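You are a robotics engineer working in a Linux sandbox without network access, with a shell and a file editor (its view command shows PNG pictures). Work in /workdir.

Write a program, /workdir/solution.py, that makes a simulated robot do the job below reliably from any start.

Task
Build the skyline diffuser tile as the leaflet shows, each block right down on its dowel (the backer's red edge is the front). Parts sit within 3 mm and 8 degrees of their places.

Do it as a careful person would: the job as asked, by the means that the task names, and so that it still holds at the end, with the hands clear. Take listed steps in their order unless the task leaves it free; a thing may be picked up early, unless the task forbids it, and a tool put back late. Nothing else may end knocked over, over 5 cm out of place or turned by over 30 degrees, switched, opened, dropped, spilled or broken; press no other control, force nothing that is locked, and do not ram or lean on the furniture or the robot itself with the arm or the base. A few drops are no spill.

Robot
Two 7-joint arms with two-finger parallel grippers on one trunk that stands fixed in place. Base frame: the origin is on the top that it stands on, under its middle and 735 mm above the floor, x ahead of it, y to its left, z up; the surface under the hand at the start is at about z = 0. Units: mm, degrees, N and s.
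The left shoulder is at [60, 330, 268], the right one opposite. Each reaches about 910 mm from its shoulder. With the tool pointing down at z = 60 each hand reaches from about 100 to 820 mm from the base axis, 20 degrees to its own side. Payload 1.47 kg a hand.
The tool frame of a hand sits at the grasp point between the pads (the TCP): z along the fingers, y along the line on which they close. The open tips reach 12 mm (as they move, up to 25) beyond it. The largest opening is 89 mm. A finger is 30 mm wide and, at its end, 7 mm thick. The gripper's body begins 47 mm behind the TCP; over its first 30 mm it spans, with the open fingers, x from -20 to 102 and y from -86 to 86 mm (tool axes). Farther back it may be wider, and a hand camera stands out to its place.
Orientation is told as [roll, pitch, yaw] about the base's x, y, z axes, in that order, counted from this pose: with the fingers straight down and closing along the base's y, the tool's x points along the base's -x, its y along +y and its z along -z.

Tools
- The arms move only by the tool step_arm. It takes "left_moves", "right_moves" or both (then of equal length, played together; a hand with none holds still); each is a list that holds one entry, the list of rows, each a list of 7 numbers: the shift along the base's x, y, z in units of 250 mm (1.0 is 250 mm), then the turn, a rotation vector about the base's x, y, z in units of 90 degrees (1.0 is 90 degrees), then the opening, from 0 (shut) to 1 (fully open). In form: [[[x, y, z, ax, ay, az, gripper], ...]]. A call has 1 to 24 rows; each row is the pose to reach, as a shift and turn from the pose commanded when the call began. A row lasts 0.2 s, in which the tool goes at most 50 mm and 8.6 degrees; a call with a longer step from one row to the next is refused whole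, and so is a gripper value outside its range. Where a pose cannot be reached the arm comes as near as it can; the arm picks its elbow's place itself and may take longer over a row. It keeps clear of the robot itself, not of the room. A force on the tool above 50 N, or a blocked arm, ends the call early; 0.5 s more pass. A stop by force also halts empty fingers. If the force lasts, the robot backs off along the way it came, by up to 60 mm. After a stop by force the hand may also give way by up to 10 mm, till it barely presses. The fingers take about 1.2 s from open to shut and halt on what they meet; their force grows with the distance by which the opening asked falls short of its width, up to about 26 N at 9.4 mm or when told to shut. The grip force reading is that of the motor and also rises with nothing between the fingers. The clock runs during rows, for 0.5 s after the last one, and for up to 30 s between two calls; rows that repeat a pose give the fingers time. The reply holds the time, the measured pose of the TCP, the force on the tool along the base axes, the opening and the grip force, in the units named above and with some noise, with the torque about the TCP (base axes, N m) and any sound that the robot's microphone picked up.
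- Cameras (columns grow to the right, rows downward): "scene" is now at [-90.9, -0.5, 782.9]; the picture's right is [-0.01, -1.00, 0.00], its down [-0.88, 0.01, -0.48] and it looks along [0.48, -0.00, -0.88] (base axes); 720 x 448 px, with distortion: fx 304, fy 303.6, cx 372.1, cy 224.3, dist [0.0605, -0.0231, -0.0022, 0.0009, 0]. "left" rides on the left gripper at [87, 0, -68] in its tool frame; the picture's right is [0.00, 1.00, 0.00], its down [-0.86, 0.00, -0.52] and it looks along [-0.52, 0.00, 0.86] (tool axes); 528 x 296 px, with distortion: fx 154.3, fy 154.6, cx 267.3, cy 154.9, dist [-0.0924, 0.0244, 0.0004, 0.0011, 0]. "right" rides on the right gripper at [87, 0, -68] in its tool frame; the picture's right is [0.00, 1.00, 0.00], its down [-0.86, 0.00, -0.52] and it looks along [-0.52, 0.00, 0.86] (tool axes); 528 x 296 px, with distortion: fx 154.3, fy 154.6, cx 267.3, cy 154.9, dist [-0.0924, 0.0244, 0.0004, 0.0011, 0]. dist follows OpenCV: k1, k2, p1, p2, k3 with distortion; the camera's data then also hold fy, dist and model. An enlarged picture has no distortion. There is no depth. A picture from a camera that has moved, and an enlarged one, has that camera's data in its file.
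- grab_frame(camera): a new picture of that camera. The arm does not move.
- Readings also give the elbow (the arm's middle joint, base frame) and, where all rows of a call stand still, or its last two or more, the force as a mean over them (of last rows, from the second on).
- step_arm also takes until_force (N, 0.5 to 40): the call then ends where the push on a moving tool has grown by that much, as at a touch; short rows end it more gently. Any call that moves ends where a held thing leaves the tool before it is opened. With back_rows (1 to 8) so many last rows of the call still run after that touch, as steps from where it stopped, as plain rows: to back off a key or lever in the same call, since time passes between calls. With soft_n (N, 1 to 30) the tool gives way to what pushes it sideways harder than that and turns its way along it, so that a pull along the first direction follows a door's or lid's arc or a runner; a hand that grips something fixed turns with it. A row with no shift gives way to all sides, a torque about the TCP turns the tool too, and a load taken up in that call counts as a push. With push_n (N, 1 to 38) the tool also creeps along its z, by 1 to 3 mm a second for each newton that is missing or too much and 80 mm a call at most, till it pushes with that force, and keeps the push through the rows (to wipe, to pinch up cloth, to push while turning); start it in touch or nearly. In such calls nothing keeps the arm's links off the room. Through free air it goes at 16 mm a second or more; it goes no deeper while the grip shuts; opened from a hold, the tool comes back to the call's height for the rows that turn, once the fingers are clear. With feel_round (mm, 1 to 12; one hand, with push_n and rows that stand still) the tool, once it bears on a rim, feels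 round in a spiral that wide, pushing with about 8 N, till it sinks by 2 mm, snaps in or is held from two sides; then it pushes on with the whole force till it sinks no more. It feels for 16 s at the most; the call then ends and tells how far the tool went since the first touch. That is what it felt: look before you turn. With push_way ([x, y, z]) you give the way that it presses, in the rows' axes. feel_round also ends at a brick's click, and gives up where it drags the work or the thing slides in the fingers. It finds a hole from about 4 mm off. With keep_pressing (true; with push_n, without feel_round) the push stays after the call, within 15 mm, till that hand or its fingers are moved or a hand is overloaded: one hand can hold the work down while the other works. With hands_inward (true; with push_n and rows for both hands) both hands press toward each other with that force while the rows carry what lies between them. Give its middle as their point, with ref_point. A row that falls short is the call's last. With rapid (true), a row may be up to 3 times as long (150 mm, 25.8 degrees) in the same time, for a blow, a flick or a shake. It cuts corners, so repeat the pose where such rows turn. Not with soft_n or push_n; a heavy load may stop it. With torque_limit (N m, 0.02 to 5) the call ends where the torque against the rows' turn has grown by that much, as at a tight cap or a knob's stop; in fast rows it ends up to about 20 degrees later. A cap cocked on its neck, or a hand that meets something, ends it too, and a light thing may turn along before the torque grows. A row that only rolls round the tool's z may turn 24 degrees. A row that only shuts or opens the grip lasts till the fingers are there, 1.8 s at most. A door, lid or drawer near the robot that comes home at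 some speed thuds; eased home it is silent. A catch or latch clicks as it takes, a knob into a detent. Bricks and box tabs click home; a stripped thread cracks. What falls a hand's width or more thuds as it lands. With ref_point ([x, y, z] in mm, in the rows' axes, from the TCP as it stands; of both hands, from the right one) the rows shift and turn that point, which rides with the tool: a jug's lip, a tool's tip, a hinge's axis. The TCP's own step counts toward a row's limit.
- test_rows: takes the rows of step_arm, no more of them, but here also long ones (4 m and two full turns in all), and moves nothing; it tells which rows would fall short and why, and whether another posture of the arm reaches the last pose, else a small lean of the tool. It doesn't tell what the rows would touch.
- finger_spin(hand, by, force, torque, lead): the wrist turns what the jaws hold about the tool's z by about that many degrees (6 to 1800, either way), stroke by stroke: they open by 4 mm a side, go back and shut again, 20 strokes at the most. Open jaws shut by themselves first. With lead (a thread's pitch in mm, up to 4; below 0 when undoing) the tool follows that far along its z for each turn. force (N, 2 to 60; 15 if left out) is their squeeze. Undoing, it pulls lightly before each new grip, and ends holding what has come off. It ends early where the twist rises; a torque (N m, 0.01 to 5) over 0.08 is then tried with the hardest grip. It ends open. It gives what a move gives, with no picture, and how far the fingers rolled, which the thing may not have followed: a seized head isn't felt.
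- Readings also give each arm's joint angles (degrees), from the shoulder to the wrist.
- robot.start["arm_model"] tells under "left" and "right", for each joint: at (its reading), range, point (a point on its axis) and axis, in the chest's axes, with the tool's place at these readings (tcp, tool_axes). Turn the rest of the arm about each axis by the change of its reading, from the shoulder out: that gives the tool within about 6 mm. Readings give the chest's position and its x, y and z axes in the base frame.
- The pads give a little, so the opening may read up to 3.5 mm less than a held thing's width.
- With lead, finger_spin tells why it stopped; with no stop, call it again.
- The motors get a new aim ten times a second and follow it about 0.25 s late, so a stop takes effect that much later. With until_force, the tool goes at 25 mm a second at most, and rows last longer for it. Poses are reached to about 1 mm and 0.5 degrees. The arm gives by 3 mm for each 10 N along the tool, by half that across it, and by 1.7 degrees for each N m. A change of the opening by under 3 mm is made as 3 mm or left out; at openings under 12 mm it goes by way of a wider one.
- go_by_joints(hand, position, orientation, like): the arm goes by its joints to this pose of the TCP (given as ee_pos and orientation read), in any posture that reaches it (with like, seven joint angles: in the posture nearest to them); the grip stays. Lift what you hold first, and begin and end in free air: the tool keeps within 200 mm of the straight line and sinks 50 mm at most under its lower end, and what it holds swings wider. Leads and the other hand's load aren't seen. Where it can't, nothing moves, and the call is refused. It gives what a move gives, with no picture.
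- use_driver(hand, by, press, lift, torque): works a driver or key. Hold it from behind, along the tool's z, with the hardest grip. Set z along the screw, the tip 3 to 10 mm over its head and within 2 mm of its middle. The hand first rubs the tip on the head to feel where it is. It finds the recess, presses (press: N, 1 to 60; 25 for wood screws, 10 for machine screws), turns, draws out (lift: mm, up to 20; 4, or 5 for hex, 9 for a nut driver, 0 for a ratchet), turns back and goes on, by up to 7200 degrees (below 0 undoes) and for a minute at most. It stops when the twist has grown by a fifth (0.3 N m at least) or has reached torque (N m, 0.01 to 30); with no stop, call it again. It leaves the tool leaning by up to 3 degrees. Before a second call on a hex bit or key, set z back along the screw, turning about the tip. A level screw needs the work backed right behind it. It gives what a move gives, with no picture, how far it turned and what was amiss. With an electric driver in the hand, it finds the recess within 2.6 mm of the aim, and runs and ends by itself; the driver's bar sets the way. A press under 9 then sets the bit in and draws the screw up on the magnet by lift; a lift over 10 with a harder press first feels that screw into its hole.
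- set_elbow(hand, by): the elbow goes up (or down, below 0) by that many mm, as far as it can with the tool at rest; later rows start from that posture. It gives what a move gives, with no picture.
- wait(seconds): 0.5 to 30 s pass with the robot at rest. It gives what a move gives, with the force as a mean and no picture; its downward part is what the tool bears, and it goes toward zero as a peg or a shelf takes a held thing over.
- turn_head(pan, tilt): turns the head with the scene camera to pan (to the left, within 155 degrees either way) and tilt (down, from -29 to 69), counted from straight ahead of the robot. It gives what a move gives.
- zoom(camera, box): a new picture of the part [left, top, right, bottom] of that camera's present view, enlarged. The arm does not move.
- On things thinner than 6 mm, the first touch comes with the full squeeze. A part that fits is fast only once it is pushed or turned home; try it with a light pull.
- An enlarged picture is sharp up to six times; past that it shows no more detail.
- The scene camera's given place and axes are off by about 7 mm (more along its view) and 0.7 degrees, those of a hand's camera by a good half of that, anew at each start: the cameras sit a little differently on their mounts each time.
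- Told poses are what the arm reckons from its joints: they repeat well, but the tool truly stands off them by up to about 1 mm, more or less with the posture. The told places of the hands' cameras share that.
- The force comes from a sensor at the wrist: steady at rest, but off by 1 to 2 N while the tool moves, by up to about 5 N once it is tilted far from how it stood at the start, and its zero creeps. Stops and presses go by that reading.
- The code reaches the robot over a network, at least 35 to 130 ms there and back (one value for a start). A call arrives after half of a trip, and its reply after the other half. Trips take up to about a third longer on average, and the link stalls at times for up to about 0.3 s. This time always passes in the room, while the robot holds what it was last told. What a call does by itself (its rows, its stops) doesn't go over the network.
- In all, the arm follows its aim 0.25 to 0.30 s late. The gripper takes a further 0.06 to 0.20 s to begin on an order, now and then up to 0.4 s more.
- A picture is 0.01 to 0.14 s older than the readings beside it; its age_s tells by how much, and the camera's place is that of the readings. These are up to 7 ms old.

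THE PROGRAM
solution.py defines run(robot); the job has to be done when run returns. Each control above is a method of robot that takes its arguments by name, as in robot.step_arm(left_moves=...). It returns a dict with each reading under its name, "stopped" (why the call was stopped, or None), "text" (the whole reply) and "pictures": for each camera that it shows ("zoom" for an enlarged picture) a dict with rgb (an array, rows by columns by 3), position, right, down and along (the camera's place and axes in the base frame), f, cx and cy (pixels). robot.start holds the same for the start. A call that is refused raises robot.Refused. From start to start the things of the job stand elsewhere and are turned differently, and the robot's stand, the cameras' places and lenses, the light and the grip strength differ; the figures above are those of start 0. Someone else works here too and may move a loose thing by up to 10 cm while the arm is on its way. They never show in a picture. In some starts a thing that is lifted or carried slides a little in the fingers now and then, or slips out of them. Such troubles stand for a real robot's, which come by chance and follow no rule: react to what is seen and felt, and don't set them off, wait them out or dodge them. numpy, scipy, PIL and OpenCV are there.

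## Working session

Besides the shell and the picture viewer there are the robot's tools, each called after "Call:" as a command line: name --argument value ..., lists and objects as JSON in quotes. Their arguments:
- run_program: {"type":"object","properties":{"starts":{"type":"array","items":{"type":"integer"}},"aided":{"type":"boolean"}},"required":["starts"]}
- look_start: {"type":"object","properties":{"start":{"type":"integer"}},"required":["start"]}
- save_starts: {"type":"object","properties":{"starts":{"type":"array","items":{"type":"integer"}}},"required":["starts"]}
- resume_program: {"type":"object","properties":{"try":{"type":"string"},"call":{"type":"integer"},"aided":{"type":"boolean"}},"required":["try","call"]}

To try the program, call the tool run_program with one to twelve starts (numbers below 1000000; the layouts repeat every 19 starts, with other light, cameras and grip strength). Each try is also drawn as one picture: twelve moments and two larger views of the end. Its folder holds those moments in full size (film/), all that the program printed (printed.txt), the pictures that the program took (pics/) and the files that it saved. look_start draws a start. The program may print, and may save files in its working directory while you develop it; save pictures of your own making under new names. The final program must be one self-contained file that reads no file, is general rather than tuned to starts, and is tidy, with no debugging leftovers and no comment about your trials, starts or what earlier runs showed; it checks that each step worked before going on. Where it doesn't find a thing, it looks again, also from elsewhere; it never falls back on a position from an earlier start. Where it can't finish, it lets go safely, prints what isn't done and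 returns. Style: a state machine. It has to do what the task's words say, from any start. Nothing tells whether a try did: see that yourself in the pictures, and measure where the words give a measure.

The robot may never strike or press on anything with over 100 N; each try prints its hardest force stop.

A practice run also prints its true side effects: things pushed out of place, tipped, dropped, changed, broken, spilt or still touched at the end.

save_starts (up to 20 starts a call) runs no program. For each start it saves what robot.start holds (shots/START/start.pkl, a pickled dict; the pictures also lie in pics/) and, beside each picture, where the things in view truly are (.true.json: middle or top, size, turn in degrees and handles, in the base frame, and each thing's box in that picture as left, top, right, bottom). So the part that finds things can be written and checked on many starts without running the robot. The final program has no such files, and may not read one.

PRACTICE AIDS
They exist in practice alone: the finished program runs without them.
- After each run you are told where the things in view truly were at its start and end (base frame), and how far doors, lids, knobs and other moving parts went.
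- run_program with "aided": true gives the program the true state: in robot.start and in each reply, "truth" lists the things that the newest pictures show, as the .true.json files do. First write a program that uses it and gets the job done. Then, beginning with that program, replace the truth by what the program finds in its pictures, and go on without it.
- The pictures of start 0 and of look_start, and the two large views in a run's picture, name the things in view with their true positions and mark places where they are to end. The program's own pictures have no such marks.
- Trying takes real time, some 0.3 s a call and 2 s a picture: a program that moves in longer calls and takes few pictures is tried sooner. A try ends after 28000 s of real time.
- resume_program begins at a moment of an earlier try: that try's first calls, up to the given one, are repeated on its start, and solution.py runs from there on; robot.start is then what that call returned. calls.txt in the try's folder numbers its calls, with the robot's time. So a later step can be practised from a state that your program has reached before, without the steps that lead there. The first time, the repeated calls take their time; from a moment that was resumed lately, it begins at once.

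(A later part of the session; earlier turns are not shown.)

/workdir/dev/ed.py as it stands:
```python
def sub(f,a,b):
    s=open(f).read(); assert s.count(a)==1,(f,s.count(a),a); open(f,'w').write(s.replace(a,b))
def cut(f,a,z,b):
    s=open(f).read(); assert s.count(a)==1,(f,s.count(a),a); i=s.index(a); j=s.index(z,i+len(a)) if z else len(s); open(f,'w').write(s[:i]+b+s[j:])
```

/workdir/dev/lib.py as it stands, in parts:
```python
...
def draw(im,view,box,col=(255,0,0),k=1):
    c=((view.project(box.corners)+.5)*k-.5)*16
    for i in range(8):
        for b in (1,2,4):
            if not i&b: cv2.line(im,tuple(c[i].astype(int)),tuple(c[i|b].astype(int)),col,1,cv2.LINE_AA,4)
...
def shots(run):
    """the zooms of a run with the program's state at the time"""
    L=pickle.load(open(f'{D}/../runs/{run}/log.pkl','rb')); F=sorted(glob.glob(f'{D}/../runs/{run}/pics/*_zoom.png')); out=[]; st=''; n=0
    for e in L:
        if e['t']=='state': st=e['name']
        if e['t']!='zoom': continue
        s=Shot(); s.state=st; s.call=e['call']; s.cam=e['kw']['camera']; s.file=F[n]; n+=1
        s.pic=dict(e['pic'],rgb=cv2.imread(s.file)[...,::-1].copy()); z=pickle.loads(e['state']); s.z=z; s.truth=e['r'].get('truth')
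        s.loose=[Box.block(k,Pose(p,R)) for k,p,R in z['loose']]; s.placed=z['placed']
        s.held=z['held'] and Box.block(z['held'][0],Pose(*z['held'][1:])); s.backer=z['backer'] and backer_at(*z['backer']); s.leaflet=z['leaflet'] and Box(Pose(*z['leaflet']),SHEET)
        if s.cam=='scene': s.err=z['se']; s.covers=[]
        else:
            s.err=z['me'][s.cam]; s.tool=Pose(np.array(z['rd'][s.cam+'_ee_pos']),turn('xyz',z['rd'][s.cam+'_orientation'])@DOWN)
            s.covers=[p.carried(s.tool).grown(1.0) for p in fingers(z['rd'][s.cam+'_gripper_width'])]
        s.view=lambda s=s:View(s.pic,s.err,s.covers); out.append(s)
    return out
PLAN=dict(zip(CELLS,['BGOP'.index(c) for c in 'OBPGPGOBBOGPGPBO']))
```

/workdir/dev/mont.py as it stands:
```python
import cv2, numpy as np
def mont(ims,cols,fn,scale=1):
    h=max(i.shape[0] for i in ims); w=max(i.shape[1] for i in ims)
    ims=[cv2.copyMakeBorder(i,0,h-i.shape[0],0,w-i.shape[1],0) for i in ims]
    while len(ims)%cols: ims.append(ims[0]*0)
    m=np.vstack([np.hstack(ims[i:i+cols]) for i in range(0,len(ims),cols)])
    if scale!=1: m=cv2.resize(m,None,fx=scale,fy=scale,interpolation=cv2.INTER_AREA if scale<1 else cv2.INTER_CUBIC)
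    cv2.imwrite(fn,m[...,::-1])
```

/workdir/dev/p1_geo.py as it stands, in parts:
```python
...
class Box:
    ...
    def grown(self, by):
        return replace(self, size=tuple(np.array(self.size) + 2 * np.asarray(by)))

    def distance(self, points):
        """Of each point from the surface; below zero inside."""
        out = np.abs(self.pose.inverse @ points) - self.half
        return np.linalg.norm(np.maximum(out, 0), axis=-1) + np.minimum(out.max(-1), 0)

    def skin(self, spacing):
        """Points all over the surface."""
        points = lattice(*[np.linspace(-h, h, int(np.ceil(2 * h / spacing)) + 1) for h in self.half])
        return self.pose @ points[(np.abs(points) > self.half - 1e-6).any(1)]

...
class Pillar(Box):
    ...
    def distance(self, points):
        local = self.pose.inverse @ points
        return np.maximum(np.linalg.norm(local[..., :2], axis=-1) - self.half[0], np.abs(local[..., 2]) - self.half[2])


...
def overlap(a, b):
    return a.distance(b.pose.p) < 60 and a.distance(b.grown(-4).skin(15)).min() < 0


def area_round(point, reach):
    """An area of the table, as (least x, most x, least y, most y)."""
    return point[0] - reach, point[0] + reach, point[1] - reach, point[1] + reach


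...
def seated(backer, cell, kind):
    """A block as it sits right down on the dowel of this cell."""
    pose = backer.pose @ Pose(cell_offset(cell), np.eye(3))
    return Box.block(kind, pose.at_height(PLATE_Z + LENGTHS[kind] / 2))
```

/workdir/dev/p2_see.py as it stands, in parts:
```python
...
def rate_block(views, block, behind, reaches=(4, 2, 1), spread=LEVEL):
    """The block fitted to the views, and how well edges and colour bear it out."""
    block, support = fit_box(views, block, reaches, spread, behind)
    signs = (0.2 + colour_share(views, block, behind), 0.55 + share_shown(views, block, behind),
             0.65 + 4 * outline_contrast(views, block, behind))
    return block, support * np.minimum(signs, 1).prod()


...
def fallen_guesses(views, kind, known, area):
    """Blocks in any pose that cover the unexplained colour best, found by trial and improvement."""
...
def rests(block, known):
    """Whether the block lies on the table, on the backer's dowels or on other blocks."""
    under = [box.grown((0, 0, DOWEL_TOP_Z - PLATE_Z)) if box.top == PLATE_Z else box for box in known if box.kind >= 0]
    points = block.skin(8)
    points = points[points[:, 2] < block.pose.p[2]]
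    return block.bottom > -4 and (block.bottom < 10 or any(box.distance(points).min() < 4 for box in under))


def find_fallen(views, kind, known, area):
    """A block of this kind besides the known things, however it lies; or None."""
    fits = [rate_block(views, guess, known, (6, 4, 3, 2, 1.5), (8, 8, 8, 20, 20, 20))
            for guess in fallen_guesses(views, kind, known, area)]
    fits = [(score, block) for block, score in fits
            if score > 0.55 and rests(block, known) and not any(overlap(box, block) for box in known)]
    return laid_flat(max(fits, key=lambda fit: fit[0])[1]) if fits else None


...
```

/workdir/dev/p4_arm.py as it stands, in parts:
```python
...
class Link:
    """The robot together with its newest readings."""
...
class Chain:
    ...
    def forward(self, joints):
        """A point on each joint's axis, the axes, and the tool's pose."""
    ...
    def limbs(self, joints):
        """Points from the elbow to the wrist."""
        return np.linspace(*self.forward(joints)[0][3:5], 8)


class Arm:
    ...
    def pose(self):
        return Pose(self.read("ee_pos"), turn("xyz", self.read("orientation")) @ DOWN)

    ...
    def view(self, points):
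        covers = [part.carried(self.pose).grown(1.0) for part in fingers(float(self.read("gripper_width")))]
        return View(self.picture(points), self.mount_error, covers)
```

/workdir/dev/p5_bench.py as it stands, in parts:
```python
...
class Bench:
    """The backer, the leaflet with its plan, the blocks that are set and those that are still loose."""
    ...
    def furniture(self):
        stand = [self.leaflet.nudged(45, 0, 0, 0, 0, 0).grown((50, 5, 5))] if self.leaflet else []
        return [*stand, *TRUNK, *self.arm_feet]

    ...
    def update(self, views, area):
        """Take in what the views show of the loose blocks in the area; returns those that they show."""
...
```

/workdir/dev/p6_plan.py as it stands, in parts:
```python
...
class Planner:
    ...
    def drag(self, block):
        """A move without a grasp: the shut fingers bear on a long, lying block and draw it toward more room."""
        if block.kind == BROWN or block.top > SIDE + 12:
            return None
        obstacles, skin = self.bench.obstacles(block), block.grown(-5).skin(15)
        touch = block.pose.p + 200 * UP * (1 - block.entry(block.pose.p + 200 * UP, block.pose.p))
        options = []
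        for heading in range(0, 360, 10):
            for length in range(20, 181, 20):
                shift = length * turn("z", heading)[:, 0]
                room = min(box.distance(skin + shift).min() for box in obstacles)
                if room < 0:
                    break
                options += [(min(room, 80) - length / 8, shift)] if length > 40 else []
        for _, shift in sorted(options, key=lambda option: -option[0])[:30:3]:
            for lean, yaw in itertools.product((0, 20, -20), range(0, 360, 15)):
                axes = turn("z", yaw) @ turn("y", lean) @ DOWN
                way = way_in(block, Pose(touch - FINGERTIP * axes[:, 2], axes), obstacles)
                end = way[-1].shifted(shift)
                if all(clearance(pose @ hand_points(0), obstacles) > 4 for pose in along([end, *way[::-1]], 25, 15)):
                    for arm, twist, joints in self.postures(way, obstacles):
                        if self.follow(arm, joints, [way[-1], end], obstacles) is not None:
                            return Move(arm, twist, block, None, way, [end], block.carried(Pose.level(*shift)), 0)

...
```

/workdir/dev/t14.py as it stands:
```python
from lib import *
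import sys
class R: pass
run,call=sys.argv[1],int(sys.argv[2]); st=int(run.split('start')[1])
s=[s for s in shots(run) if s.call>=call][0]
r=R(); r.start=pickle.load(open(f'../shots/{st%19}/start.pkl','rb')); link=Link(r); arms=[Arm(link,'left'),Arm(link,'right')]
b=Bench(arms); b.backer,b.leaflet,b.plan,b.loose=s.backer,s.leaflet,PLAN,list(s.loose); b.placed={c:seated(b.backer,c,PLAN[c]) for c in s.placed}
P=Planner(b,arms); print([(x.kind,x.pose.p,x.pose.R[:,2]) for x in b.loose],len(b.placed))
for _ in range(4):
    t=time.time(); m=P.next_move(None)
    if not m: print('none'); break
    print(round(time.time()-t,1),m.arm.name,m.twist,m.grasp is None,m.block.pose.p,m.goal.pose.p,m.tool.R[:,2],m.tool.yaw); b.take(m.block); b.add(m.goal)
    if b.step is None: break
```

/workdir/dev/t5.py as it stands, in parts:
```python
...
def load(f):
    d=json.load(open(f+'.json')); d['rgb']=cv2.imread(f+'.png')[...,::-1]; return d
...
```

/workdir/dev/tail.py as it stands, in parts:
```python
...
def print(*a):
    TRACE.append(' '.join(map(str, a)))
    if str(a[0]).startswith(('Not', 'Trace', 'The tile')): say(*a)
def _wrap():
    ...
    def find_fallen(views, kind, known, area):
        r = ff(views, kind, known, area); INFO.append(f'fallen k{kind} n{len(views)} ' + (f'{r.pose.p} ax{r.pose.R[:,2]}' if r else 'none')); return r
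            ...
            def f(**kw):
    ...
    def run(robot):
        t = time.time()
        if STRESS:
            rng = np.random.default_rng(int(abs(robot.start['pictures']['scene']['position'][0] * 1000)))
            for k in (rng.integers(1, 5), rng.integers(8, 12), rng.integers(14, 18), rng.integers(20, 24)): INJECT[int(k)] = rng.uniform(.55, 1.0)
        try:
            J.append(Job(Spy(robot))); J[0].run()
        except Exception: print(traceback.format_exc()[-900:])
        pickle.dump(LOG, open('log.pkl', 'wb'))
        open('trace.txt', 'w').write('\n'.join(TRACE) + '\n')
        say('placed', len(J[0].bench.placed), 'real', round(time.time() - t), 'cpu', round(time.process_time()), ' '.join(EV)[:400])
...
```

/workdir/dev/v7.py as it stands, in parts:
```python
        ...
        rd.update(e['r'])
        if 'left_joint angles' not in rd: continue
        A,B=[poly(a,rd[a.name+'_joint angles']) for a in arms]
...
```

View /tmp/a.png

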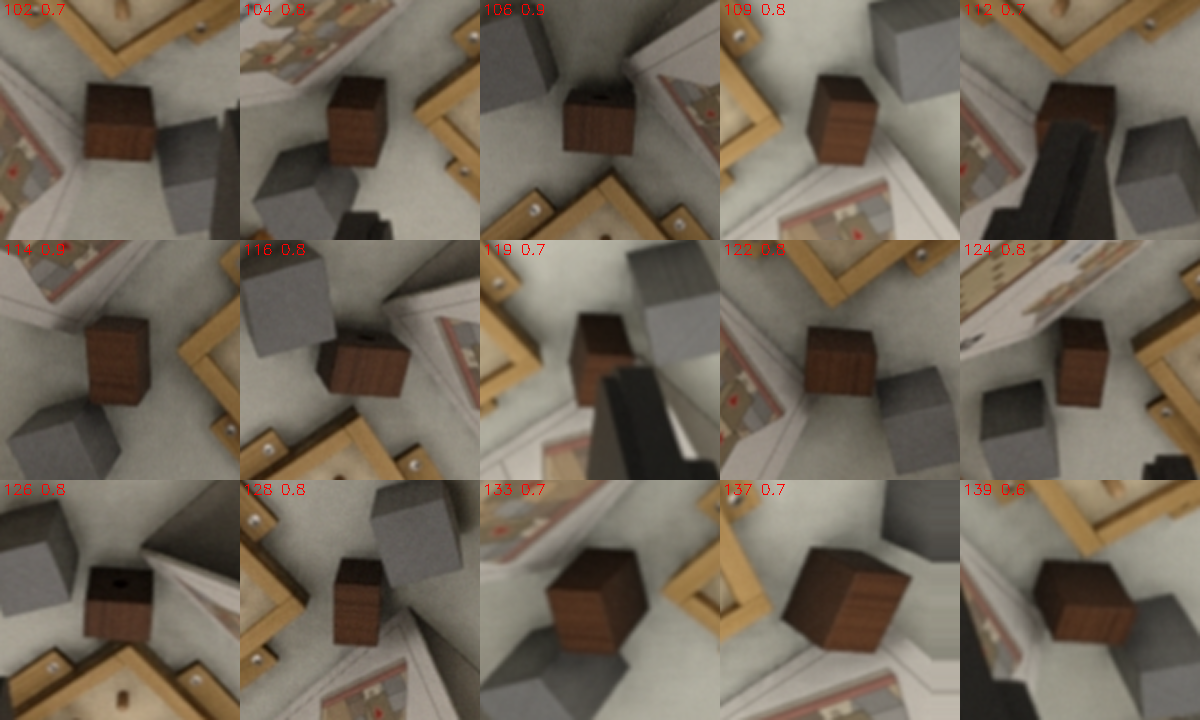

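```bash
cd /workdir/dev; cat > v15.py <<'E'
from lib import *
import sys
class R: pass
run,c0,c1,kind=sys.argv[1],int(sys.argv[2]),int(sys.argv[3]),int(sys.argv[4]); P=np.array(list(map(float,sys.argv[5:7]))); st=int(run.split('start')[1])
S=[s for s in shots(run) if c0<=s.call<=c1]; s=S[0]
r=R(); r.start=pickle.load(open(f'../shots/{st%19}/start.pkl','rb')); link=Link(r); arms=[Arm(link,'left'),Arm(link,'right')]
b=Bench(arms); b.backer,b.leaflet,b.plan,b.loose=s.backer,s.leaflet,PLAN,list(s.loose); b.placed={c:seated(b.backer,c,PLAN[c]) for c in s.placed}
views=[s.view() for s in S]; known=[*b.backer_parts,*b.furniture,*b.placed.values(),*b.loose]; area=area_round(P,135)
best=None
for g in fallen_guesses(views,kind,known,area):
    x,sc=rate_block(views,g,known,(6,4,3,2,1.5),(8,8,8,20,20,20))
    print(x.pose.p,x.pose.R[:,2],round(sc,2),rests(x,known),[i for i,k in enumerate(known) if overlap(k,x)],round(b.furniture[0].distance(x.corners).min(),1))
    if not best or sc>best[0]: best=sc,x
print('->',(lambda f:f and f.pose.p)(find_fallen(views,kind,known,area)))
ims=[]
for s,v in zip(S,views):
    im=s.pic['rgb'].copy(); draw(im,v,b.leaflet,(0,0,255))
    if best: draw(im,v,best[1])
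    ims.append(cv2.resize(im,(600,450)))
ims+=[np.zeros_like(ims[0])]*(-len(ims)%2)
cv2.imwrite('/tmp/a.png',np.vstack([np.hstack(ims[i:i+2]) for i in range(0,len(ims),2)])[...,::-1])
E
python3 v15.py 019_start131 122 128 0 500 126
```

```text
[456.33 113.71  20.71] [0.75 0.66 0.01] 0.94 True [5] -7.4
[456.33 113.71  20.71] [0.75 0.66 0.01] 0.94 True [5] -7.4
[456.32 113.7   20.74] [0.76 0.66 0.01] 0.94 True [5] -7.4
[456.33 113.71  20.71] [0.75 0.66 0.01] 0.94 True [5] -7.4
-> None
```

View /tmp/a.png

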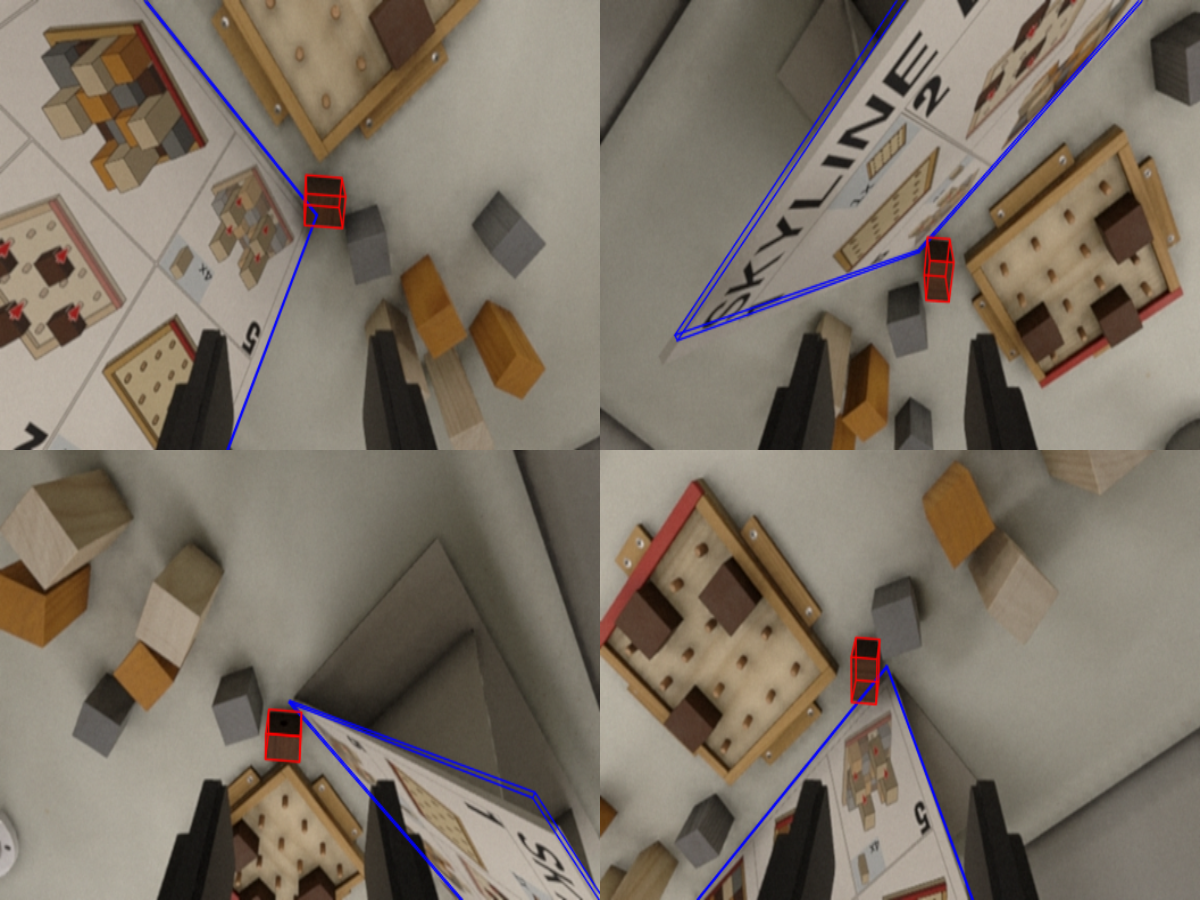

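```bash
cd /workdir/dev; python3 - <<'E'
from ed import *
sub('p2_see.py','''    fits = [(score, block) for block, score in fits
            if score > 0.55 and rests(block, known) and not any(overlap(box, block) for box in known)]
''','''    solid = [box if box.kind >= 0 else box.grown(-10) for box in known]  # furniture is known with a margin
    fits = [(score, block) for block, score in fits
            if score > 0.55 and rests(block, known) and not any(overlap(box, block) for box in solid)]
''')
sub('p6_plan.py','block.grown(-5).skin(15)','block.grown(-8).skin(15)')
E
python3 v15.py 019_start131 122 128 0 500 126 | tail -1; python3 t14.py 019_start131 334;  sed -n '/^279/,/^440/p' ../runs/019_start132/trace.txt | grep -v -e 'lost->' | sed -e 's/miss\[0, 0, 0, 0\]//' | cut -c1-190
```

```text
-> [456.32 113.7   19.05]
[(2, array([431.07, 257.29,  38.1 ]), array([0., 0., 1.])), (1, array([447.85, 170.49,  25.4 ]), array([0., 0., 1.])), (2, array([ 240.76, -332.98,   38.1 ]), array([0., 0., 1.])), (1, array([ 187.94, -224.01,   25.4 ]), array([0., 0., 1.])), (3, array([ 377.21, -337.65,   50.8 ]), array([0., 0., 1.])), (3, array([ 399.81, -263.74,   50.8 ]), array([0., 0., 1.])), (2, array([ 310.4 , -257.16,   38.1 ]), array([0., 0., 1.])), (3, array([466.45, 353.57,  50.8 ]), array([0., 0., 1.])), (3, array([489.61, 262.65,  50.8 ]), array([0., 0., 1.])), (2, array([397.82, 354.85,  38.1 ]), array([0., 0., 1.])), (1, array([338.27, 266.67,  25.4 ]), array([0., 0., 1.])), (1, array([ 422.62, -151.65,   25.4 ]), array([0., 0., 1.]))] 3
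none
279 t513 cpu0.0 carry->LOST  
281 t517 cpu0.0 choose->SEARCH right k1 [154.3 218.9  25.4] up1.0 tilt15 g0.2 c8.8 -> (1, 1) 
   STOP go_by_joints stopped (left hand): the arm was blocked (forearm on something outside); the commanded pose is now the measured one
292 t544 cpu5.4 search->CHOOSE   ['fallen k1 n3 [122.5 170.5  19.1] ax[ 0.8  0.5 -0. ]', 'FLIPPED']
292 t544 cpu0.4 choose->APPROACH left k1 [ 185.7 -311.3   25.4] up1.0 tilt0 g0.0 c8.4 -> (2, 2) 
294 t548 cpu0.6 approach->GRIP left k1 [ 185.2 -313.    25.4] up1.0 tilt0 g0.0 c8.5 -> (2, 2)  
    left hand would fall short: row 3 (row 3: the arm would meet the robot's body; short by 29.0 mm and 0.0 degrees; another posture of the arm reaches the last pose)
295 t548 cpu0.0 grip->CHOOSE  
295 t548 cpu2.0 choose->APPROACH right-150 k1 [ 185.2 -313.    25.4] up1.0 tilt0 g0.0 c16.2 -> (2, 2) 
298 t563 cpu1.1 approach->GRIP right-150 k1 [ 186.6 -312.7   25.4] up1.0 tilt0 g0.0 c16.1 -> (2, 2)  
    right hand would fall short: row 1, 3 (row 1: the arm would meet the robot's body; short by 17.0 mm and 0.0 degrees; another posture of the arm reaches the last pose)
299 t563 cpu0.0 grip->CHOOSE  
299 t563 cpu1.5 choose->APPROACH left k1 [ 186.6 -312.7   25.4] up1.0 tilt15 g1.3 c17.7 -> (2, 2) 
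302 t576 cpu0.7 approach->GRIP left k1 [ 185.4 -313.    25.4] up1.0 tilt15 g1.3 c18.1 -> (2, 2)  
312 t592 cpu0.2 aim->SEAT held [-1.3  0.   0.1] [-0.  0. -0.] ['tile[0.1 0.6] -0.05 s0.91']
320 t606 cpu0.0 seat->RELEASE off [ 1.5 -0.4  2.1] ['[ 0.8  1.  27.5]>[ 1.4 -0.2 27. ] c[-18.2  -8.5]', '[ 1.1  0.7 27.1]>[1.  0.5 4.9] c[ -1.6 -14.6]', '[1.6 0.4 2.6]>[ 1.5 -0.4  2.1] c[ 0.
322 t609 cpu12.6 choose->APPROACH right k1 [122.5 170.5  19.1] up0.0 tilt15 g0.4 c10.1 -> [245.  161.5  19.1] 
326 t633 cpu0.3 approach->GRIP right k1 [122.7 171.1  19.1] up0.0 tilt15 g0.4 c10.1 -> [245.  161.5  19.1]  
    right hand would fall short: row 1, 2, 3, 4, 5 (row 1: the arm would meet the other arm; short by 148.0 mm and 11.0 degrees; another posture of the arm reaches the last pose)
327 t633 cpu0.0 grip->CHOOSE  
327 t633 cpu6.8 choose->APPROACH right k1 [122.7 171.1  19.1] up0.0 tilt15 g0.4 c10.3 -> [245.  161.5  19.1] 
329 t644 cpu0.3 approach->GRIP right k1 [122.  170.5  19.1] up0.0 tilt15 g0.4 c10.3 -> [245.  161.5  19.1]  
    right hand would fall short: row 1, 2, 3, 4, 5 (row 1: the arm would meet the other arm; short by 148.0 mm and 11.0 degrees; another posture of the arm reaches the last pose)
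330 t644 cpu0.0 grip->CHOOSE  
330 t644 cpu5.6 choose->APPROACH left150 k1 [122.  170.5  19.1] up0.0 tilt0 g0.4 c12.6 -> [320.  136.5  19.1] 
   STOP go_by_joints stopped (left hand): the arm was blocked (forearm on something outside); the commanded pose is now the measured one
332 t658 cpu0.0 approach->CHOOSE left150 k1 [122.  170.5  19.1] up0.0 tilt0 g0.4 c12.6 -> [320.  136.5  19.1]  
332 t658 cpu7.1 choose->APPROACH left-150 k1 [122.  170.5  19.1] up0.0 tilt0 g0.4 c13.0 -> [145.  111.5  19.1] 
334 t671 cpu0.3 approach->GRIP left-150 k1 [123.2 169.9  19.1] up0.0 tilt0 g0.4 c12.9 -> [145.  111.5  19.1]  
343 t688 cpu0.2 aim->SET_DOWN held [-0.1 -0.  -0.4] [ 0.  -0.1 -0. ] 
344 t690 cpu0.0 set_down->RELEASE off [0.5 0.9 0.1] 
346 t694 cpu1.0 choose->APPROACH right k1 [145.  111.5  19.1] up0.0 tilt45 g2.6 c20.6 -> [145.   36.5  25.4] 
350 t707 cpu0.6 approach->GRIP right k1 [144.6 111.8  19.1] up0.0 tilt45 g2.6 c20.6 -> [145.   36.5  25.4]  
   INJECTED [166.2  80.   89.3]
361 t728 cpu0.0 carry->LOST  
363 t732 cpu0.0 choose->SEARCH right k1 [144.6 111.8  19.1] up0.0 tilt45 g2.6 c20.6 -> [145.   36.5  25.4] 
375 t763 cpu4.7 search->CHOOSE   ['fallen k1 n3 [96.4 96.1 19.1] ax[ 1.  -0.1  0. ]', 'FLIPPED']
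375 t763 cpu13.8 choose->APPROACH right k1 [96.4 96.1 19.1] up-0.0 tilt45 g1.3 c20.4 -> [420.  136.5  19.1] 
378 t784 cpu0.4 approach->GRIP right k1 [96.4 96.3 19.1] up-0.0 tilt45 g1.3 c20.4 -> [420.  136.5  19.1]  
387 t801 cpu0.2 aim->SET_DOWN held [ 2.1  0.  -1.7] [0.  0.2 0. ] 
388 t803 cpu0.0 set_down->RELEASE off [-0.2  0.   2.3] 
390 t806 cpu3.7 choose->APPROACH left k1 [420.  136.5  19.1] up0.0 tilt0 g1.9 c5.8 -> [420.  361.5  19.1] 
394 t822 cpu0.7 approach->CHOOSE left k1 [420.  136.5  19.1] up0.0 tilt0 g1.9 c5.8 -> [420.  361.5  19.1]  
394 t822 cpu0.0 choose->APPROACH left k1 [418.3 134.1  25.4] up1.0 tilt0 g0.0 c1.4 -> (1, 1) 
396 t827 cpu0.8 approach->GRIP left k1 [420.7 136.1  25.4] up1.0 tilt0 g0.0 c1.4 -> (1, 1)  
401 t839 cpu0.0 grip->APPROACH  
403 t840 cpu0.8 approach->GRIP left k1 [420.3 136.   25.4] up1.0 tilt15 g0.2 c5.8 -> (1, 1)  
408 t854 cpu0.0 grip->APPROACH  
410 t854 cpu0.8 approach->GRIP left k1 [420.2 136.1  25.4] up1.0 tilt30 g0.2 c10.6 -> (1, 1)  
415 t867 cpu0.0 grip->APPROACH  
417 t868 cpu0.8 approach->CHOOSE left k1 [420.2 136.1  25.4] up1.0 tilt30 g0.2 c10.6 -> (1, 1)  
417 t868 cpu0.1 choose->APPROACH left k1 [419.9 135.8  25.4] up1.0 tilt0 g0.0 c1.4 -> (1, 1) 
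419 t872 cpu0.5 approach->CHOOSE left k1 [419.9 135.8  25.4] up1.0 tilt0 g0.0 c1.4 -> (1, 1) miss[0, 1, 0, 0] 
419 t872 cpu0.0 choose->SEARCH left k1 [419.9 135.8  25.4] up1.0 tilt0 g0.0 c1.4 -> (1, 1) 
429 t895 cpu10.3 search->CHOOSE   ['fallen k1 n4 [419.8 135.4  19.1] ax[0.7 0.7 0. ]']
429 t895 cpu3.7 choose->APPROACH left k1 [419.8 135.4  19.1] up0.0 tilt0 g0.8 c7.7 -> [345.  361.5  19.1] 
431 t903 cpu0.8 approach->GRIP left k1 [419.7 135.4  19.1] up0.0 tilt0 g0.8 c7.9 -> [345.  361.5  19.1]  
441 t920 cpu0.2 aim->SET_DOWN held [ 0.4 -0.   0.9] [ 0.   0.2 -0. ] 
443 t928 cpu0.0 set_down->RELEASE off [ 0.1 -0.1  0.2] 
445 t931 cpu0.9 choose->APPROACH left k1 [345.  361.5  19.1] up0.0 tilt30 g0.4 c29.6 -> [420.  136.5  25.4] 
448 t938 cpu0.7 approach->GRIP left k1 [344.6 361.   19.1] up0.0 tilt30 g0.4 c29.6 -> [420.  136.5  25.4]  
458 t957 cpu0.2 aim->SET_DOWN held [0.2 0.1 1.9] [-0.   0.1 -0. ] 
460 t964 cpu0.0 set_down->RELEASE off [-0.1 -0.1  0.9] 
462 t967 cpu0.2 choose->APPROACH left k1 [420.  136.5  25.4] up1.0 tilt0 g0.0 c1.4 -> (1, 1) 
465 t973 cpu0.6 approach->GRIP left k1 [420.7 136.6  25.4] up1.0 tilt0 g0.0 c1.4 -> (1, 1)  
475 t989 cpu0.2 aim->SEAT held [0.4 0.  0.1] [ 0.  0. -0.] ['tile[-0.2  0.4] -0.01 s0.91']
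477 t996 cpu0.0 seat->RELEASE off [-0.6 -0.   0.1] 
479 t999 cpu2.4 choose->APPROACH left k2 [346.8 214.3  38.1] up1.0 tilt0 g0.0 c1.1 -> (0, 0) 
482 t1006 cpu0.6 approach->GRIP left k2 [346.8 213.8  38.1] up1.0 tilt0 g0.0 c1.1 -> (0, 0)  
492 t1020 cpu0.2 aim->SEAT held [-0.4  0.1  0.2] [-0.   0.1 -0. ] ['tile[-0.8 -0. ] 0.06 s0.96']
494 t1027 cpu0.0 seat->RELEASE off [-0.3 -0.7  0.3] 
496 t1030 cpu2.1 choose->APPROACH left k2 [303.4 291.3  38.1] up1.0 tilt0 g0.0 c4.0 -> (2, 1) 
499 t1038 cpu0.4 approach->GRIP left k2 [303.7 291.6  38.1] up1.0 tilt0 g0.0 c4.0 -> (2, 1)  
509 t1053 cpu0.2 aim->SEAT held [-0.1 -0.1  0.4] [-0.   0.2  0. ] ['tile[0.  0.4] 0.02 s0.94']
511 t1060 cpu0.0 seat->RELEASE off [ 0.2 -0.4  0.1] 
513 t1063 cpu2.1 choose->APPROACH left k2 [ 274.  -288.9   38.1] up1.0 tilt0 g0.0 c7.9 -> (3, 3) 
516 t1070 cpu0.7 approach->GRIP left k2 [ 273.9 -288.6   38.1] up1.0 tilt0 g0.0 c7.9 -> (3, 3)  
   INJECTED [ 247.3 -149.2  158.5]
527 t1088 cpu0.0 carry->LOST  
529 t1092 cpu0.0 choose->SEARCH left k2 [ 273.9 -288.6   38.1] up1.0 tilt0 g0.0 c7.9 -> (3, 3) 
543 t1122 cpu6.8 search->CHOOSE   ['fallen k2 n4 [ 280.5 -229.8   19.1] ax[ 0.7 -0.7  0. ]', 'end unseen']
543 t1122 cpu0.2 choose->DRAG left k2 [ 280.5 -229.8   19.1] up0.0 tilt0 g-1.0 c0.0 -> [ 201.7 -243.7   19.1] 
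552 t1147 cpu0.0 drag->LOST  
554 t1151 cpu0.0 choose->SEARCH left k2 [ 280.5 -229.8   19.1] up0.0 tilt0 g-1.0 c0.0 -> [ 201.7 -243.7   19.1] 
564 t1173 cpu6.5 search->CHOOSE   ['fallen k2 n3 [ 204.2 -244.2   19.1] ax[-0.7  0.7 -0. ]', 'FLIPPED']
564 t1173 cpu0.1 choose->APPROACH right k2 [ 333.8 -308.2   38.1] up1.0 tilt0 g0.0 c2.4 -> (3, 3) 
566 t1175 cpu0.8 approach->GRIP right k2 [ 334.3 -308.1   38.1] up1.0 tilt0 g0.0 c2.3 -> (3, 3)  
576 t1190 cpu0.3 aim->SEAT held [-0.1  0.2  0.2] [-0.   0.3 -0. ] ['tile[0.2 0.7] -0.07 s0.95']
578 t1197 cpu0.0 seat->RELEASE off [0.7 0.4 0.1] 
580 t1200 cpu1.9 choose->APPROACH right k2 [ 204.2 -244.2   19.1] up0.0 tilt45 g1.3 c22.4 -> [ 320.  -238.5   38.1] 
583 t1209 cpu0.6 approach->GRIP right k2 [ 204.2 -243.8   19.1] up0.0 tilt45 g1.3 c22.7 -> [ 320.  -238.5   38.1]  
   STOP step_arm stopped in row 15 (right hand): the held thing left the tool; the commanded pose is now the measured one
591 t1225 cpu0.0 carry->LOST  
593 t1229 cpu0.0 choose->SEARCH right k2 [ 204.2 -243.8   19.1] up0.0 tilt45 g1.3 c22.7 -> [ 320.  -238.5   38.1] 
604 t1254 cpu9.1 search->CHOOSE   ['fallen k2 n4 [ 196.5 -297.9   19.1] ax[0.3 0.9 0. ]', 'FLIPPED']
604 t1254 cpu6.5 choose->APPROACH left k2 [ 196.5 -297.9   19.1] up-0.0 tilt0 g1.6 c11.7 -> [ 320.  -238.5   19.1] 
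607 t1270 cpu0.7 approach->GRIP left k2 [ 196.4 -299.8   19.1] up-0.0 tilt0 g1.6 c12.6 -> [ 320.  -238.5   19.1]  
617 t1288 cpu0.2 aim->SET_DOWN held [-0.9  0.1  0.3] [-0.  -0.2 -0. ] 
618 t1290 cpu0.0 set_down->RELEASE off [-0.   0.2  0.4] 
620 t1294 cpu0.3 choose->APPROACH left k2 [ 320.  -238.5   19.1] up0.0 tilt30 g0.4 c25.5 -> [ 245.  -188.5   38.1] 
623 t1298 cpu0.6 approach->GRIP left k2 [ 320.  -238.8   19.1] up0.0 tilt30 g0.4 c25.5 -> [ 245.  -188.5   38.1]  
633 t1316 cpu0.2 aim->SET_DOWN held [-0.4 -0.1 -1.1] [-0.  -0.2  0. ] 
634 t1318 cpu0.0 set_down->RELEASE off [-0.3 -0.4 -0.2] 
636 t1322 cpu0.1 choose->APPROACH left k2 [ 245.  -188.5   38.1] up1.0 tilt0 g0.0 c3.9 -> (1, 2) 
639 t1326 cpu0.4 approach->GRIP left k2 [ 243.6 -188.9   38.1] up1.0 tilt0 g0.0 c3.9 -> (1, 2)  
649 t1340 cpu0.2 aim->SEAT held [-0.8 -0.1  0.2] [-0.   0.2  0. ] ['tile[-0.6  0.8] -0.05 s0.82']
651 t1349 cpu0.0 seat->RELEASE off [ 0.5 -0.6  0.5] 
653 t1352 cpu0.5 choose->APPROACH left k3 [417.4 224.5  50.8] up1.0 tilt0 g0.0 c1.3 -> (1, 0) 
656 t1359 cpu0.7 approach->GRIP left k3 [417.6 224.7  50.8] up1.0 tilt0 g0.0 c1.3 -> (1, 0)  
666 t1374 cpu0.2 aim->SEAT held [ 0.1 -0.1  0.2] [-0.   0.1  0. ] ['tile[-0.2  0. ] 0.05 s0.85']
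668 t1382 cpu0.0 seat->RELEASE off [-0.6  0.1  0. ] 
670 t1386 cpu0.6 choose->APPROACH right k3 [ 435.3 -293.5   50.8] up1.0 tilt0 g0.0 c1.3 -> (0, 2) 
674 t1396 cpu0.7 approach->GRIP right k3 [ 434.7 -293.5   50.8] up1.0 tilt0 g0.0 c1.3 -> (0, 2)  
684 t1410 cpu0.2 aim->SEAT held [ 0.   0.1 -0.1] [-0.   0.4 -0. ] ['tile[-0.6  0.7] 0.02 s0.89']
688 t1421 cpu0.0 seat->RELEASE off [ 0.3 -0.5  0.1] ['[ 0.5 -0.1 25.2]>[ 0.3 -0.5  2.9] c[ 21.7 -43.2]']
690 t1424 cpu0.5 choose->APPROACH right k3 [ 330.9 -367.4   50.8] up1.0 tilt0 g0.0 c2.8 -> (2, 3) 
693 t1428 cpu0.4 approach->GRIP right k3 [ 332.  -367.7   50.8] up1.0 tilt0 g0.0 c2.7 -> (2, 3)  
703 t1442 cpu0.2 aim->SEAT held [1.2 0.1 0. ] [ 0.   0.2 -0. ] ['tile[-0.2  1.1] -0.11 s0.85']
706 t1451 cpu0.0 seat->RELEASE off [ 0.3 -0.2  0.1] ['[ 0.6  0.6 50.6]>[-0.3  0.2 21.6] c[20. 10.]']
708 t1454 cpu0.4 choose->APPROACH left k3 [484.1 261.5  50.8] up1.0 tilt0 g0.0 c3.6 -> (3, 1) 
712 t1469 cpu0.8 approach->GRIP left k3 [483.2 260.5  50.8] up1.0 tilt0 g0.0 c3.6 -> (3, 1)  
722 t1486 cpu0.2 aim->SEAT held [-0.2  0.   0. ] [-0.  0. -0.] ['tile[-0.1  0.2] -0.03 s0.84']
724 t1495 cpu0.0 seat->RELEASE off [0.3 0.1 0.2] 
726 t1498 cpu0.0 choose->INSPECT left k3 [483.2 260.5  50.8] up1.0 tilt0 g0.0 c3.6 -> (3, 1) 
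The tile is built: all sixteen blocks are down on their dowels.
735 t1519 cpu0.4 inspect->DONE  
```

```bash
cd /workdir/dev; python3 - <<'E'
from lib import *
class R: pass
import glob
for f in sorted(glob.glob('../runs/01[5-9]_*/log.pkl')):
    L=[e for e in pickle.load(open(f,'rb')) if e['t']!='state']; last={}
    for e in L:
        s=e['r'].get('stopped')
        if s and 'blocked' in s:
            n=e['kw'].get('hand','left'); print(f.split('/')[2],e['call'],e['t'],s[:70]); 
            print('  from',np.round(last[n+'_ee_pos']),np.round(last[n+'_joint angles']),'elbow',np.round(last[n+'_elbow']))
            print('  to  ',np.round(e['kw']['position']),np.round(e['kw']['like']),np.round(e['kw']['orientation']))
            print('  at  ',np.round(e['r'][n+'_ee_pos']),np.round(e['r'][n+'_joint angles']),'elbow',np.round(e['r'][n+'_elbow']))
            print('  ',e['r']['text'][:300].replace('\n',' '))
        last.update(e['r'])
E
head -3 ../runs/019_start132/trace.txt | cut -c1-200
```

```text
015_start47 284 step_arm stopped in row 5 (left hand): the arm was blocked (arm near the robot'
  from [252. 364. 300.] [ -89.  -47.   40.  133. -152.  -86. -107.] elbow [ 90. 144. 498.]
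3 t4 cpu0.4 find_backer->CALIBRATE  
28 t42 cpu3.2 calibrate->READ_PLAN [288.7 -39.9] -6.56 [ 1.2 -4.3 -6.9 -0.2 -0.1 -0.2] [288.7 -38.5] -6.63 [-1.7 -1.5  6.2 -0.   0.3  0.3] scene [ -1.    4.4 -24.8   0.1  -0.3   0.5] 
29 t42 cpu0.5 read_plan->SURVEY OBPGPGOBBOGPGPBO [552.  -14.1 134.2] Traceback (most recent call last):
  File "<stdin>", line 11, in <module>
KeyError: 'position'
```

View /workdir/shots/18/pics/000_scene.png

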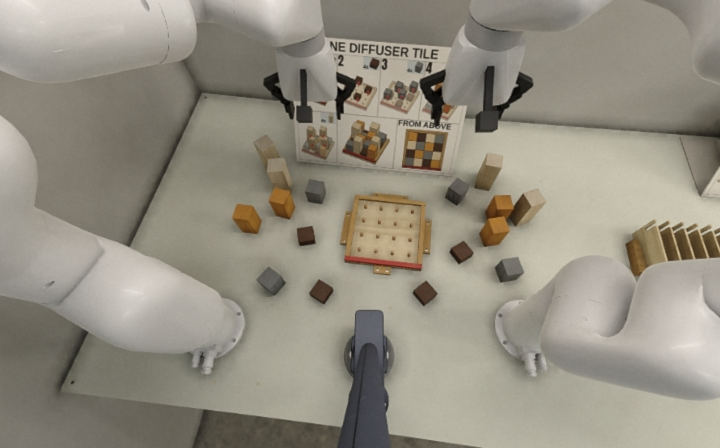

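```bash
cd /workdir/dev; cat > v16.py <<'E'
from lib import *
import sys
for run in sys.argv[1:]:
    L=[e for e in pickle.load(open(f'../runs/{run}/log.pkl','rb')) if e['t']!='state']; last={}
    for e in L:
        s=e['r'].get('stopped')
        if s and ('blocked' in s or 'limit' in s):
            n='left' if 'left' in s else 'right'; print(run,e['call'],e['t'],s[:130]); 
            print('  from',np.round(last[n+'_ee_pos']),np.round(last[n+'_joint angles']),'elbow',np.round(last[n+'_elbow']))
            if 'position' in e['kw']: print('  to  ',np.round(e['kw']['position']),np.round(e['kw']['like']),np.round(e['kw']['orientation']))
            print('  at  ',np.round(e['r'][n+'_ee_pos']),np.round(e['r'][n+'_joint angles']),'elbow',np.round(e['r'][n+'_elbow']))
        last.update(e['r'])
E
python3 v16.py $(cd ../runs; ls -d 01[5-9]_*); python3 - <<'E'
from lib import *
import glob
for f in sorted(glob.glob('../runs/01[89]_*/log.pkl')):
    L=[e for e in pickle.load(open(f,'rb')) if e['t']!='state']
    y=[e['r']['left_elbow'][1] for e in L if 'left_elbow' in e['r']]; b=[pickle.loads(e['state'])['backer'] for e in L if 'state' in e][-1]
    print(f.split('/')[2][-3:],np.round(b[:2]),round(max(y)-b[1]),end=' | ')
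E
```

```text
015_start47 284 step_arm stopped in row 5 (left hand): the arm was blocked (arm near the robot's body); the commanded pose is now the measured one
  from [252. 364. 300.] [ -89.  -47.   40.  133. -152.  -86. -107.] elbow [ 90. 144. 498.]
  at   [235. 357. 227.] [ -58.  -35.   30.  144. -162.  -68.  -86.] elbow [ 12. 204. 534.]
016_start1 231 step_arm stopped in row 11 (left hand): the arm was blocked (forearm on something outside); the commanded pose is now the measured one
  from [ 335. -172.   72.] [ 66.  38.  -4. 138.   2. -56.   2.] elbow [154. 129. 466.]
  at   [ 335. -172.   40.] [ 65.  45.  -3. 135.   2. -60.   3.] elbow [164. 110. 439.]
017_start8 473 step_arm stopped in row 20 (right hand): the arm was blocked (forearm on something outside); the commanded pose is now the measured one
  from [295. 198. 172.] [ -6.  40.  65. 140. -19. -24. -32.] elbow [ 270. -306.  478.]
  at   [296. 201. 109.] [  3.  49.  54. 137. -20. -32. -38.] elbow [ 298. -274.  438.]
019_start128 67 step_arm stopped in row 8 (right hand): the force on the tool passed its limit at 50 N (the readings are from after the stop); the commande
  from [366. 154.  63.] [  57.   31.    1.  103.   -0.   46. -122.] elbow [ 166. -165.  491.]
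  at   [346. 210.  63.] [  60.   38.    2.   91.   -2.   51. -117.] elbow [ 168. -137.  467.]
019_start132 290 go_by_joints stopped (left hand): the arm was blocked (forearm on something outside); the commanded pose is now the measured one
  from [258. 248. 300.] [ 24. -54.  -1. 146.  -1.  88.  69.] elbow [-128.  415.  482.]
  to   [-93. 262. 300.] [156. -65.   0. 150.   0.  95. -47.] [  0.   0. -23.]
  at   [166. 158. 304.] [ 55. -57.   2. 147.   1.  90.  34.] elbow [-66. 507. 471.]
019_start132 332 go_by_joints stopped (left hand): the arm was blocked (forearm on something outside); the commanded pose is now the measured one
  from [381. 330. 540.] [   4.  -15.   -3.   79.   -1.  117. -134.] elbow [ 33. 334. 564.]
  to   [131. 148. 300.] [153. -50. -41. 134. 150. -89. -22.] [   0.    0. -147.]
  at   [424. 293. 545.] [  47.  -58.  -10.  137.  113.  -27. -127.] elbow [-84. 496. 469.]
114 [339.  10.] 468 | 115 [340.  11.] 403 | 116 [340.  11.] 361 | 117 [339.  10.] 406 | 118 [339.  11.] 418 | 119 [340.  11.] 391 | 120 [290.  61.] 471 | 121 [339.  10.] 380 | 122 [339.  11.] 467 | 123 [239.  10.] 445 | 124 [339. -89.] 463 | 125 [340.  10.] 405 | 126 [339.  11.] 473 | 127 [339.  10.] 465 | 128 [340.  10.] 450 | 129 [339.  11.] 432 | 130 [339.  10.] 400 | 131 [338.  11.] 468 | 132 [289. -39.] 546 | 133 [340.  10.] 469 | 
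```

```bash
cd /workdir/dev; cat > v17.py <<'E'
from lib import *
import sys
class R: pass
for run,call,n in (('016_start1',231,'left'),('017_start8',473,'right')):
    st=int(run.split('start')[1]); s=[s for s in shots(run) if s.call<=call][-1]
    e=[e for e in pickle.load(open(f'../runs/{run}/log.pkl','rb')) if e['t']!='state' and e['call']==call][0]
    r=R(); r.start=pickle.load(open(f'../shots/{st%19}/start.pkl','rb')); link=Link(r); a=Arm(link,n)
    pts,axes,tool=a.chain.forward(np.array(e['r'][n+'_joint angles'])); print(run,s.state,e['r'][n+'_orientation']); print(pts[3:].round(),tool.p); print('limits',a.chain.limits.tolist())
    print('limbs',a.chain.limbs(np.array(e['r'][n+'_joint angles']))[[0,-1]])
    B=[seated(s.backer,c,PLAN[c]) for c in s.placed]+s.loose+[s.leaflet]
    for p in pts[4:]: print(sorted([(round(b.distance(p)),b.kind,b.pose.p.round().tolist()) for b in B])[:2])
E
python3 v17.py
```

```text
016_start1 aim [-0.2, 60.3, 119.9]
[[165. 109. 438.]
 [212.  47.  96.]
 [212.  47.  96.]
 [270. -60. 114.]] [ 335.52 -172.9    39.98]
limits [[-175.0, 175.0], [-116.0, 118.0], [-175.0, 175.0], [-3.0, 181.0], [-175.0, 175.0], [-95.0, 178.0], [-175.0, 175.0]]
limbs [[164.52 109.31 438.46]
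 [211.92  46.75  96.18]]
[(65, 1, [288.0, 76.0, 37.0]), (82, 0, [279.0, -2.0, 25.0])]
[(65, 1, [288.0, 76.0, 37.0]), (82, 0, [279.0, -2.0, 25.0])]
[(68, 1, [318.0, -7.0, 37.0]), (85, 2, [182.0, -114.0, 38.0])]
017_start8 aim [1.8, 60.4, -88.4]
[[ 298. -274.  438.]
 [ 247.  -43.  178.]
 [ 247.  -43.  178.]
 [ 294.   71.  183.]] [295.4  200.82 108.59]
limits [[-175.0, 175.0], [-116.0, 118.0], [-175.0, 175.0], [-3.0, 181.0], [-175.0, 175.0], [-95.0, 178.0], [-175.0, 175.0]]
limbs [[ 297.6  -274.07  437.99]
 [ 247.42  -43.15  178.21]]
[(79, 3, [313.0, -46.0, 63.0]), (90, 2, [274.0, -42.0, 50.0])]
[(79, 3, [313.0, -46.0, 63.0]), (90, 2, [274.0, -42.0, 50.0])]
[(87, 3, [366.0, 66.0, 63.0]), (97, 2, [322.0, 32.0, 50.0])]
```

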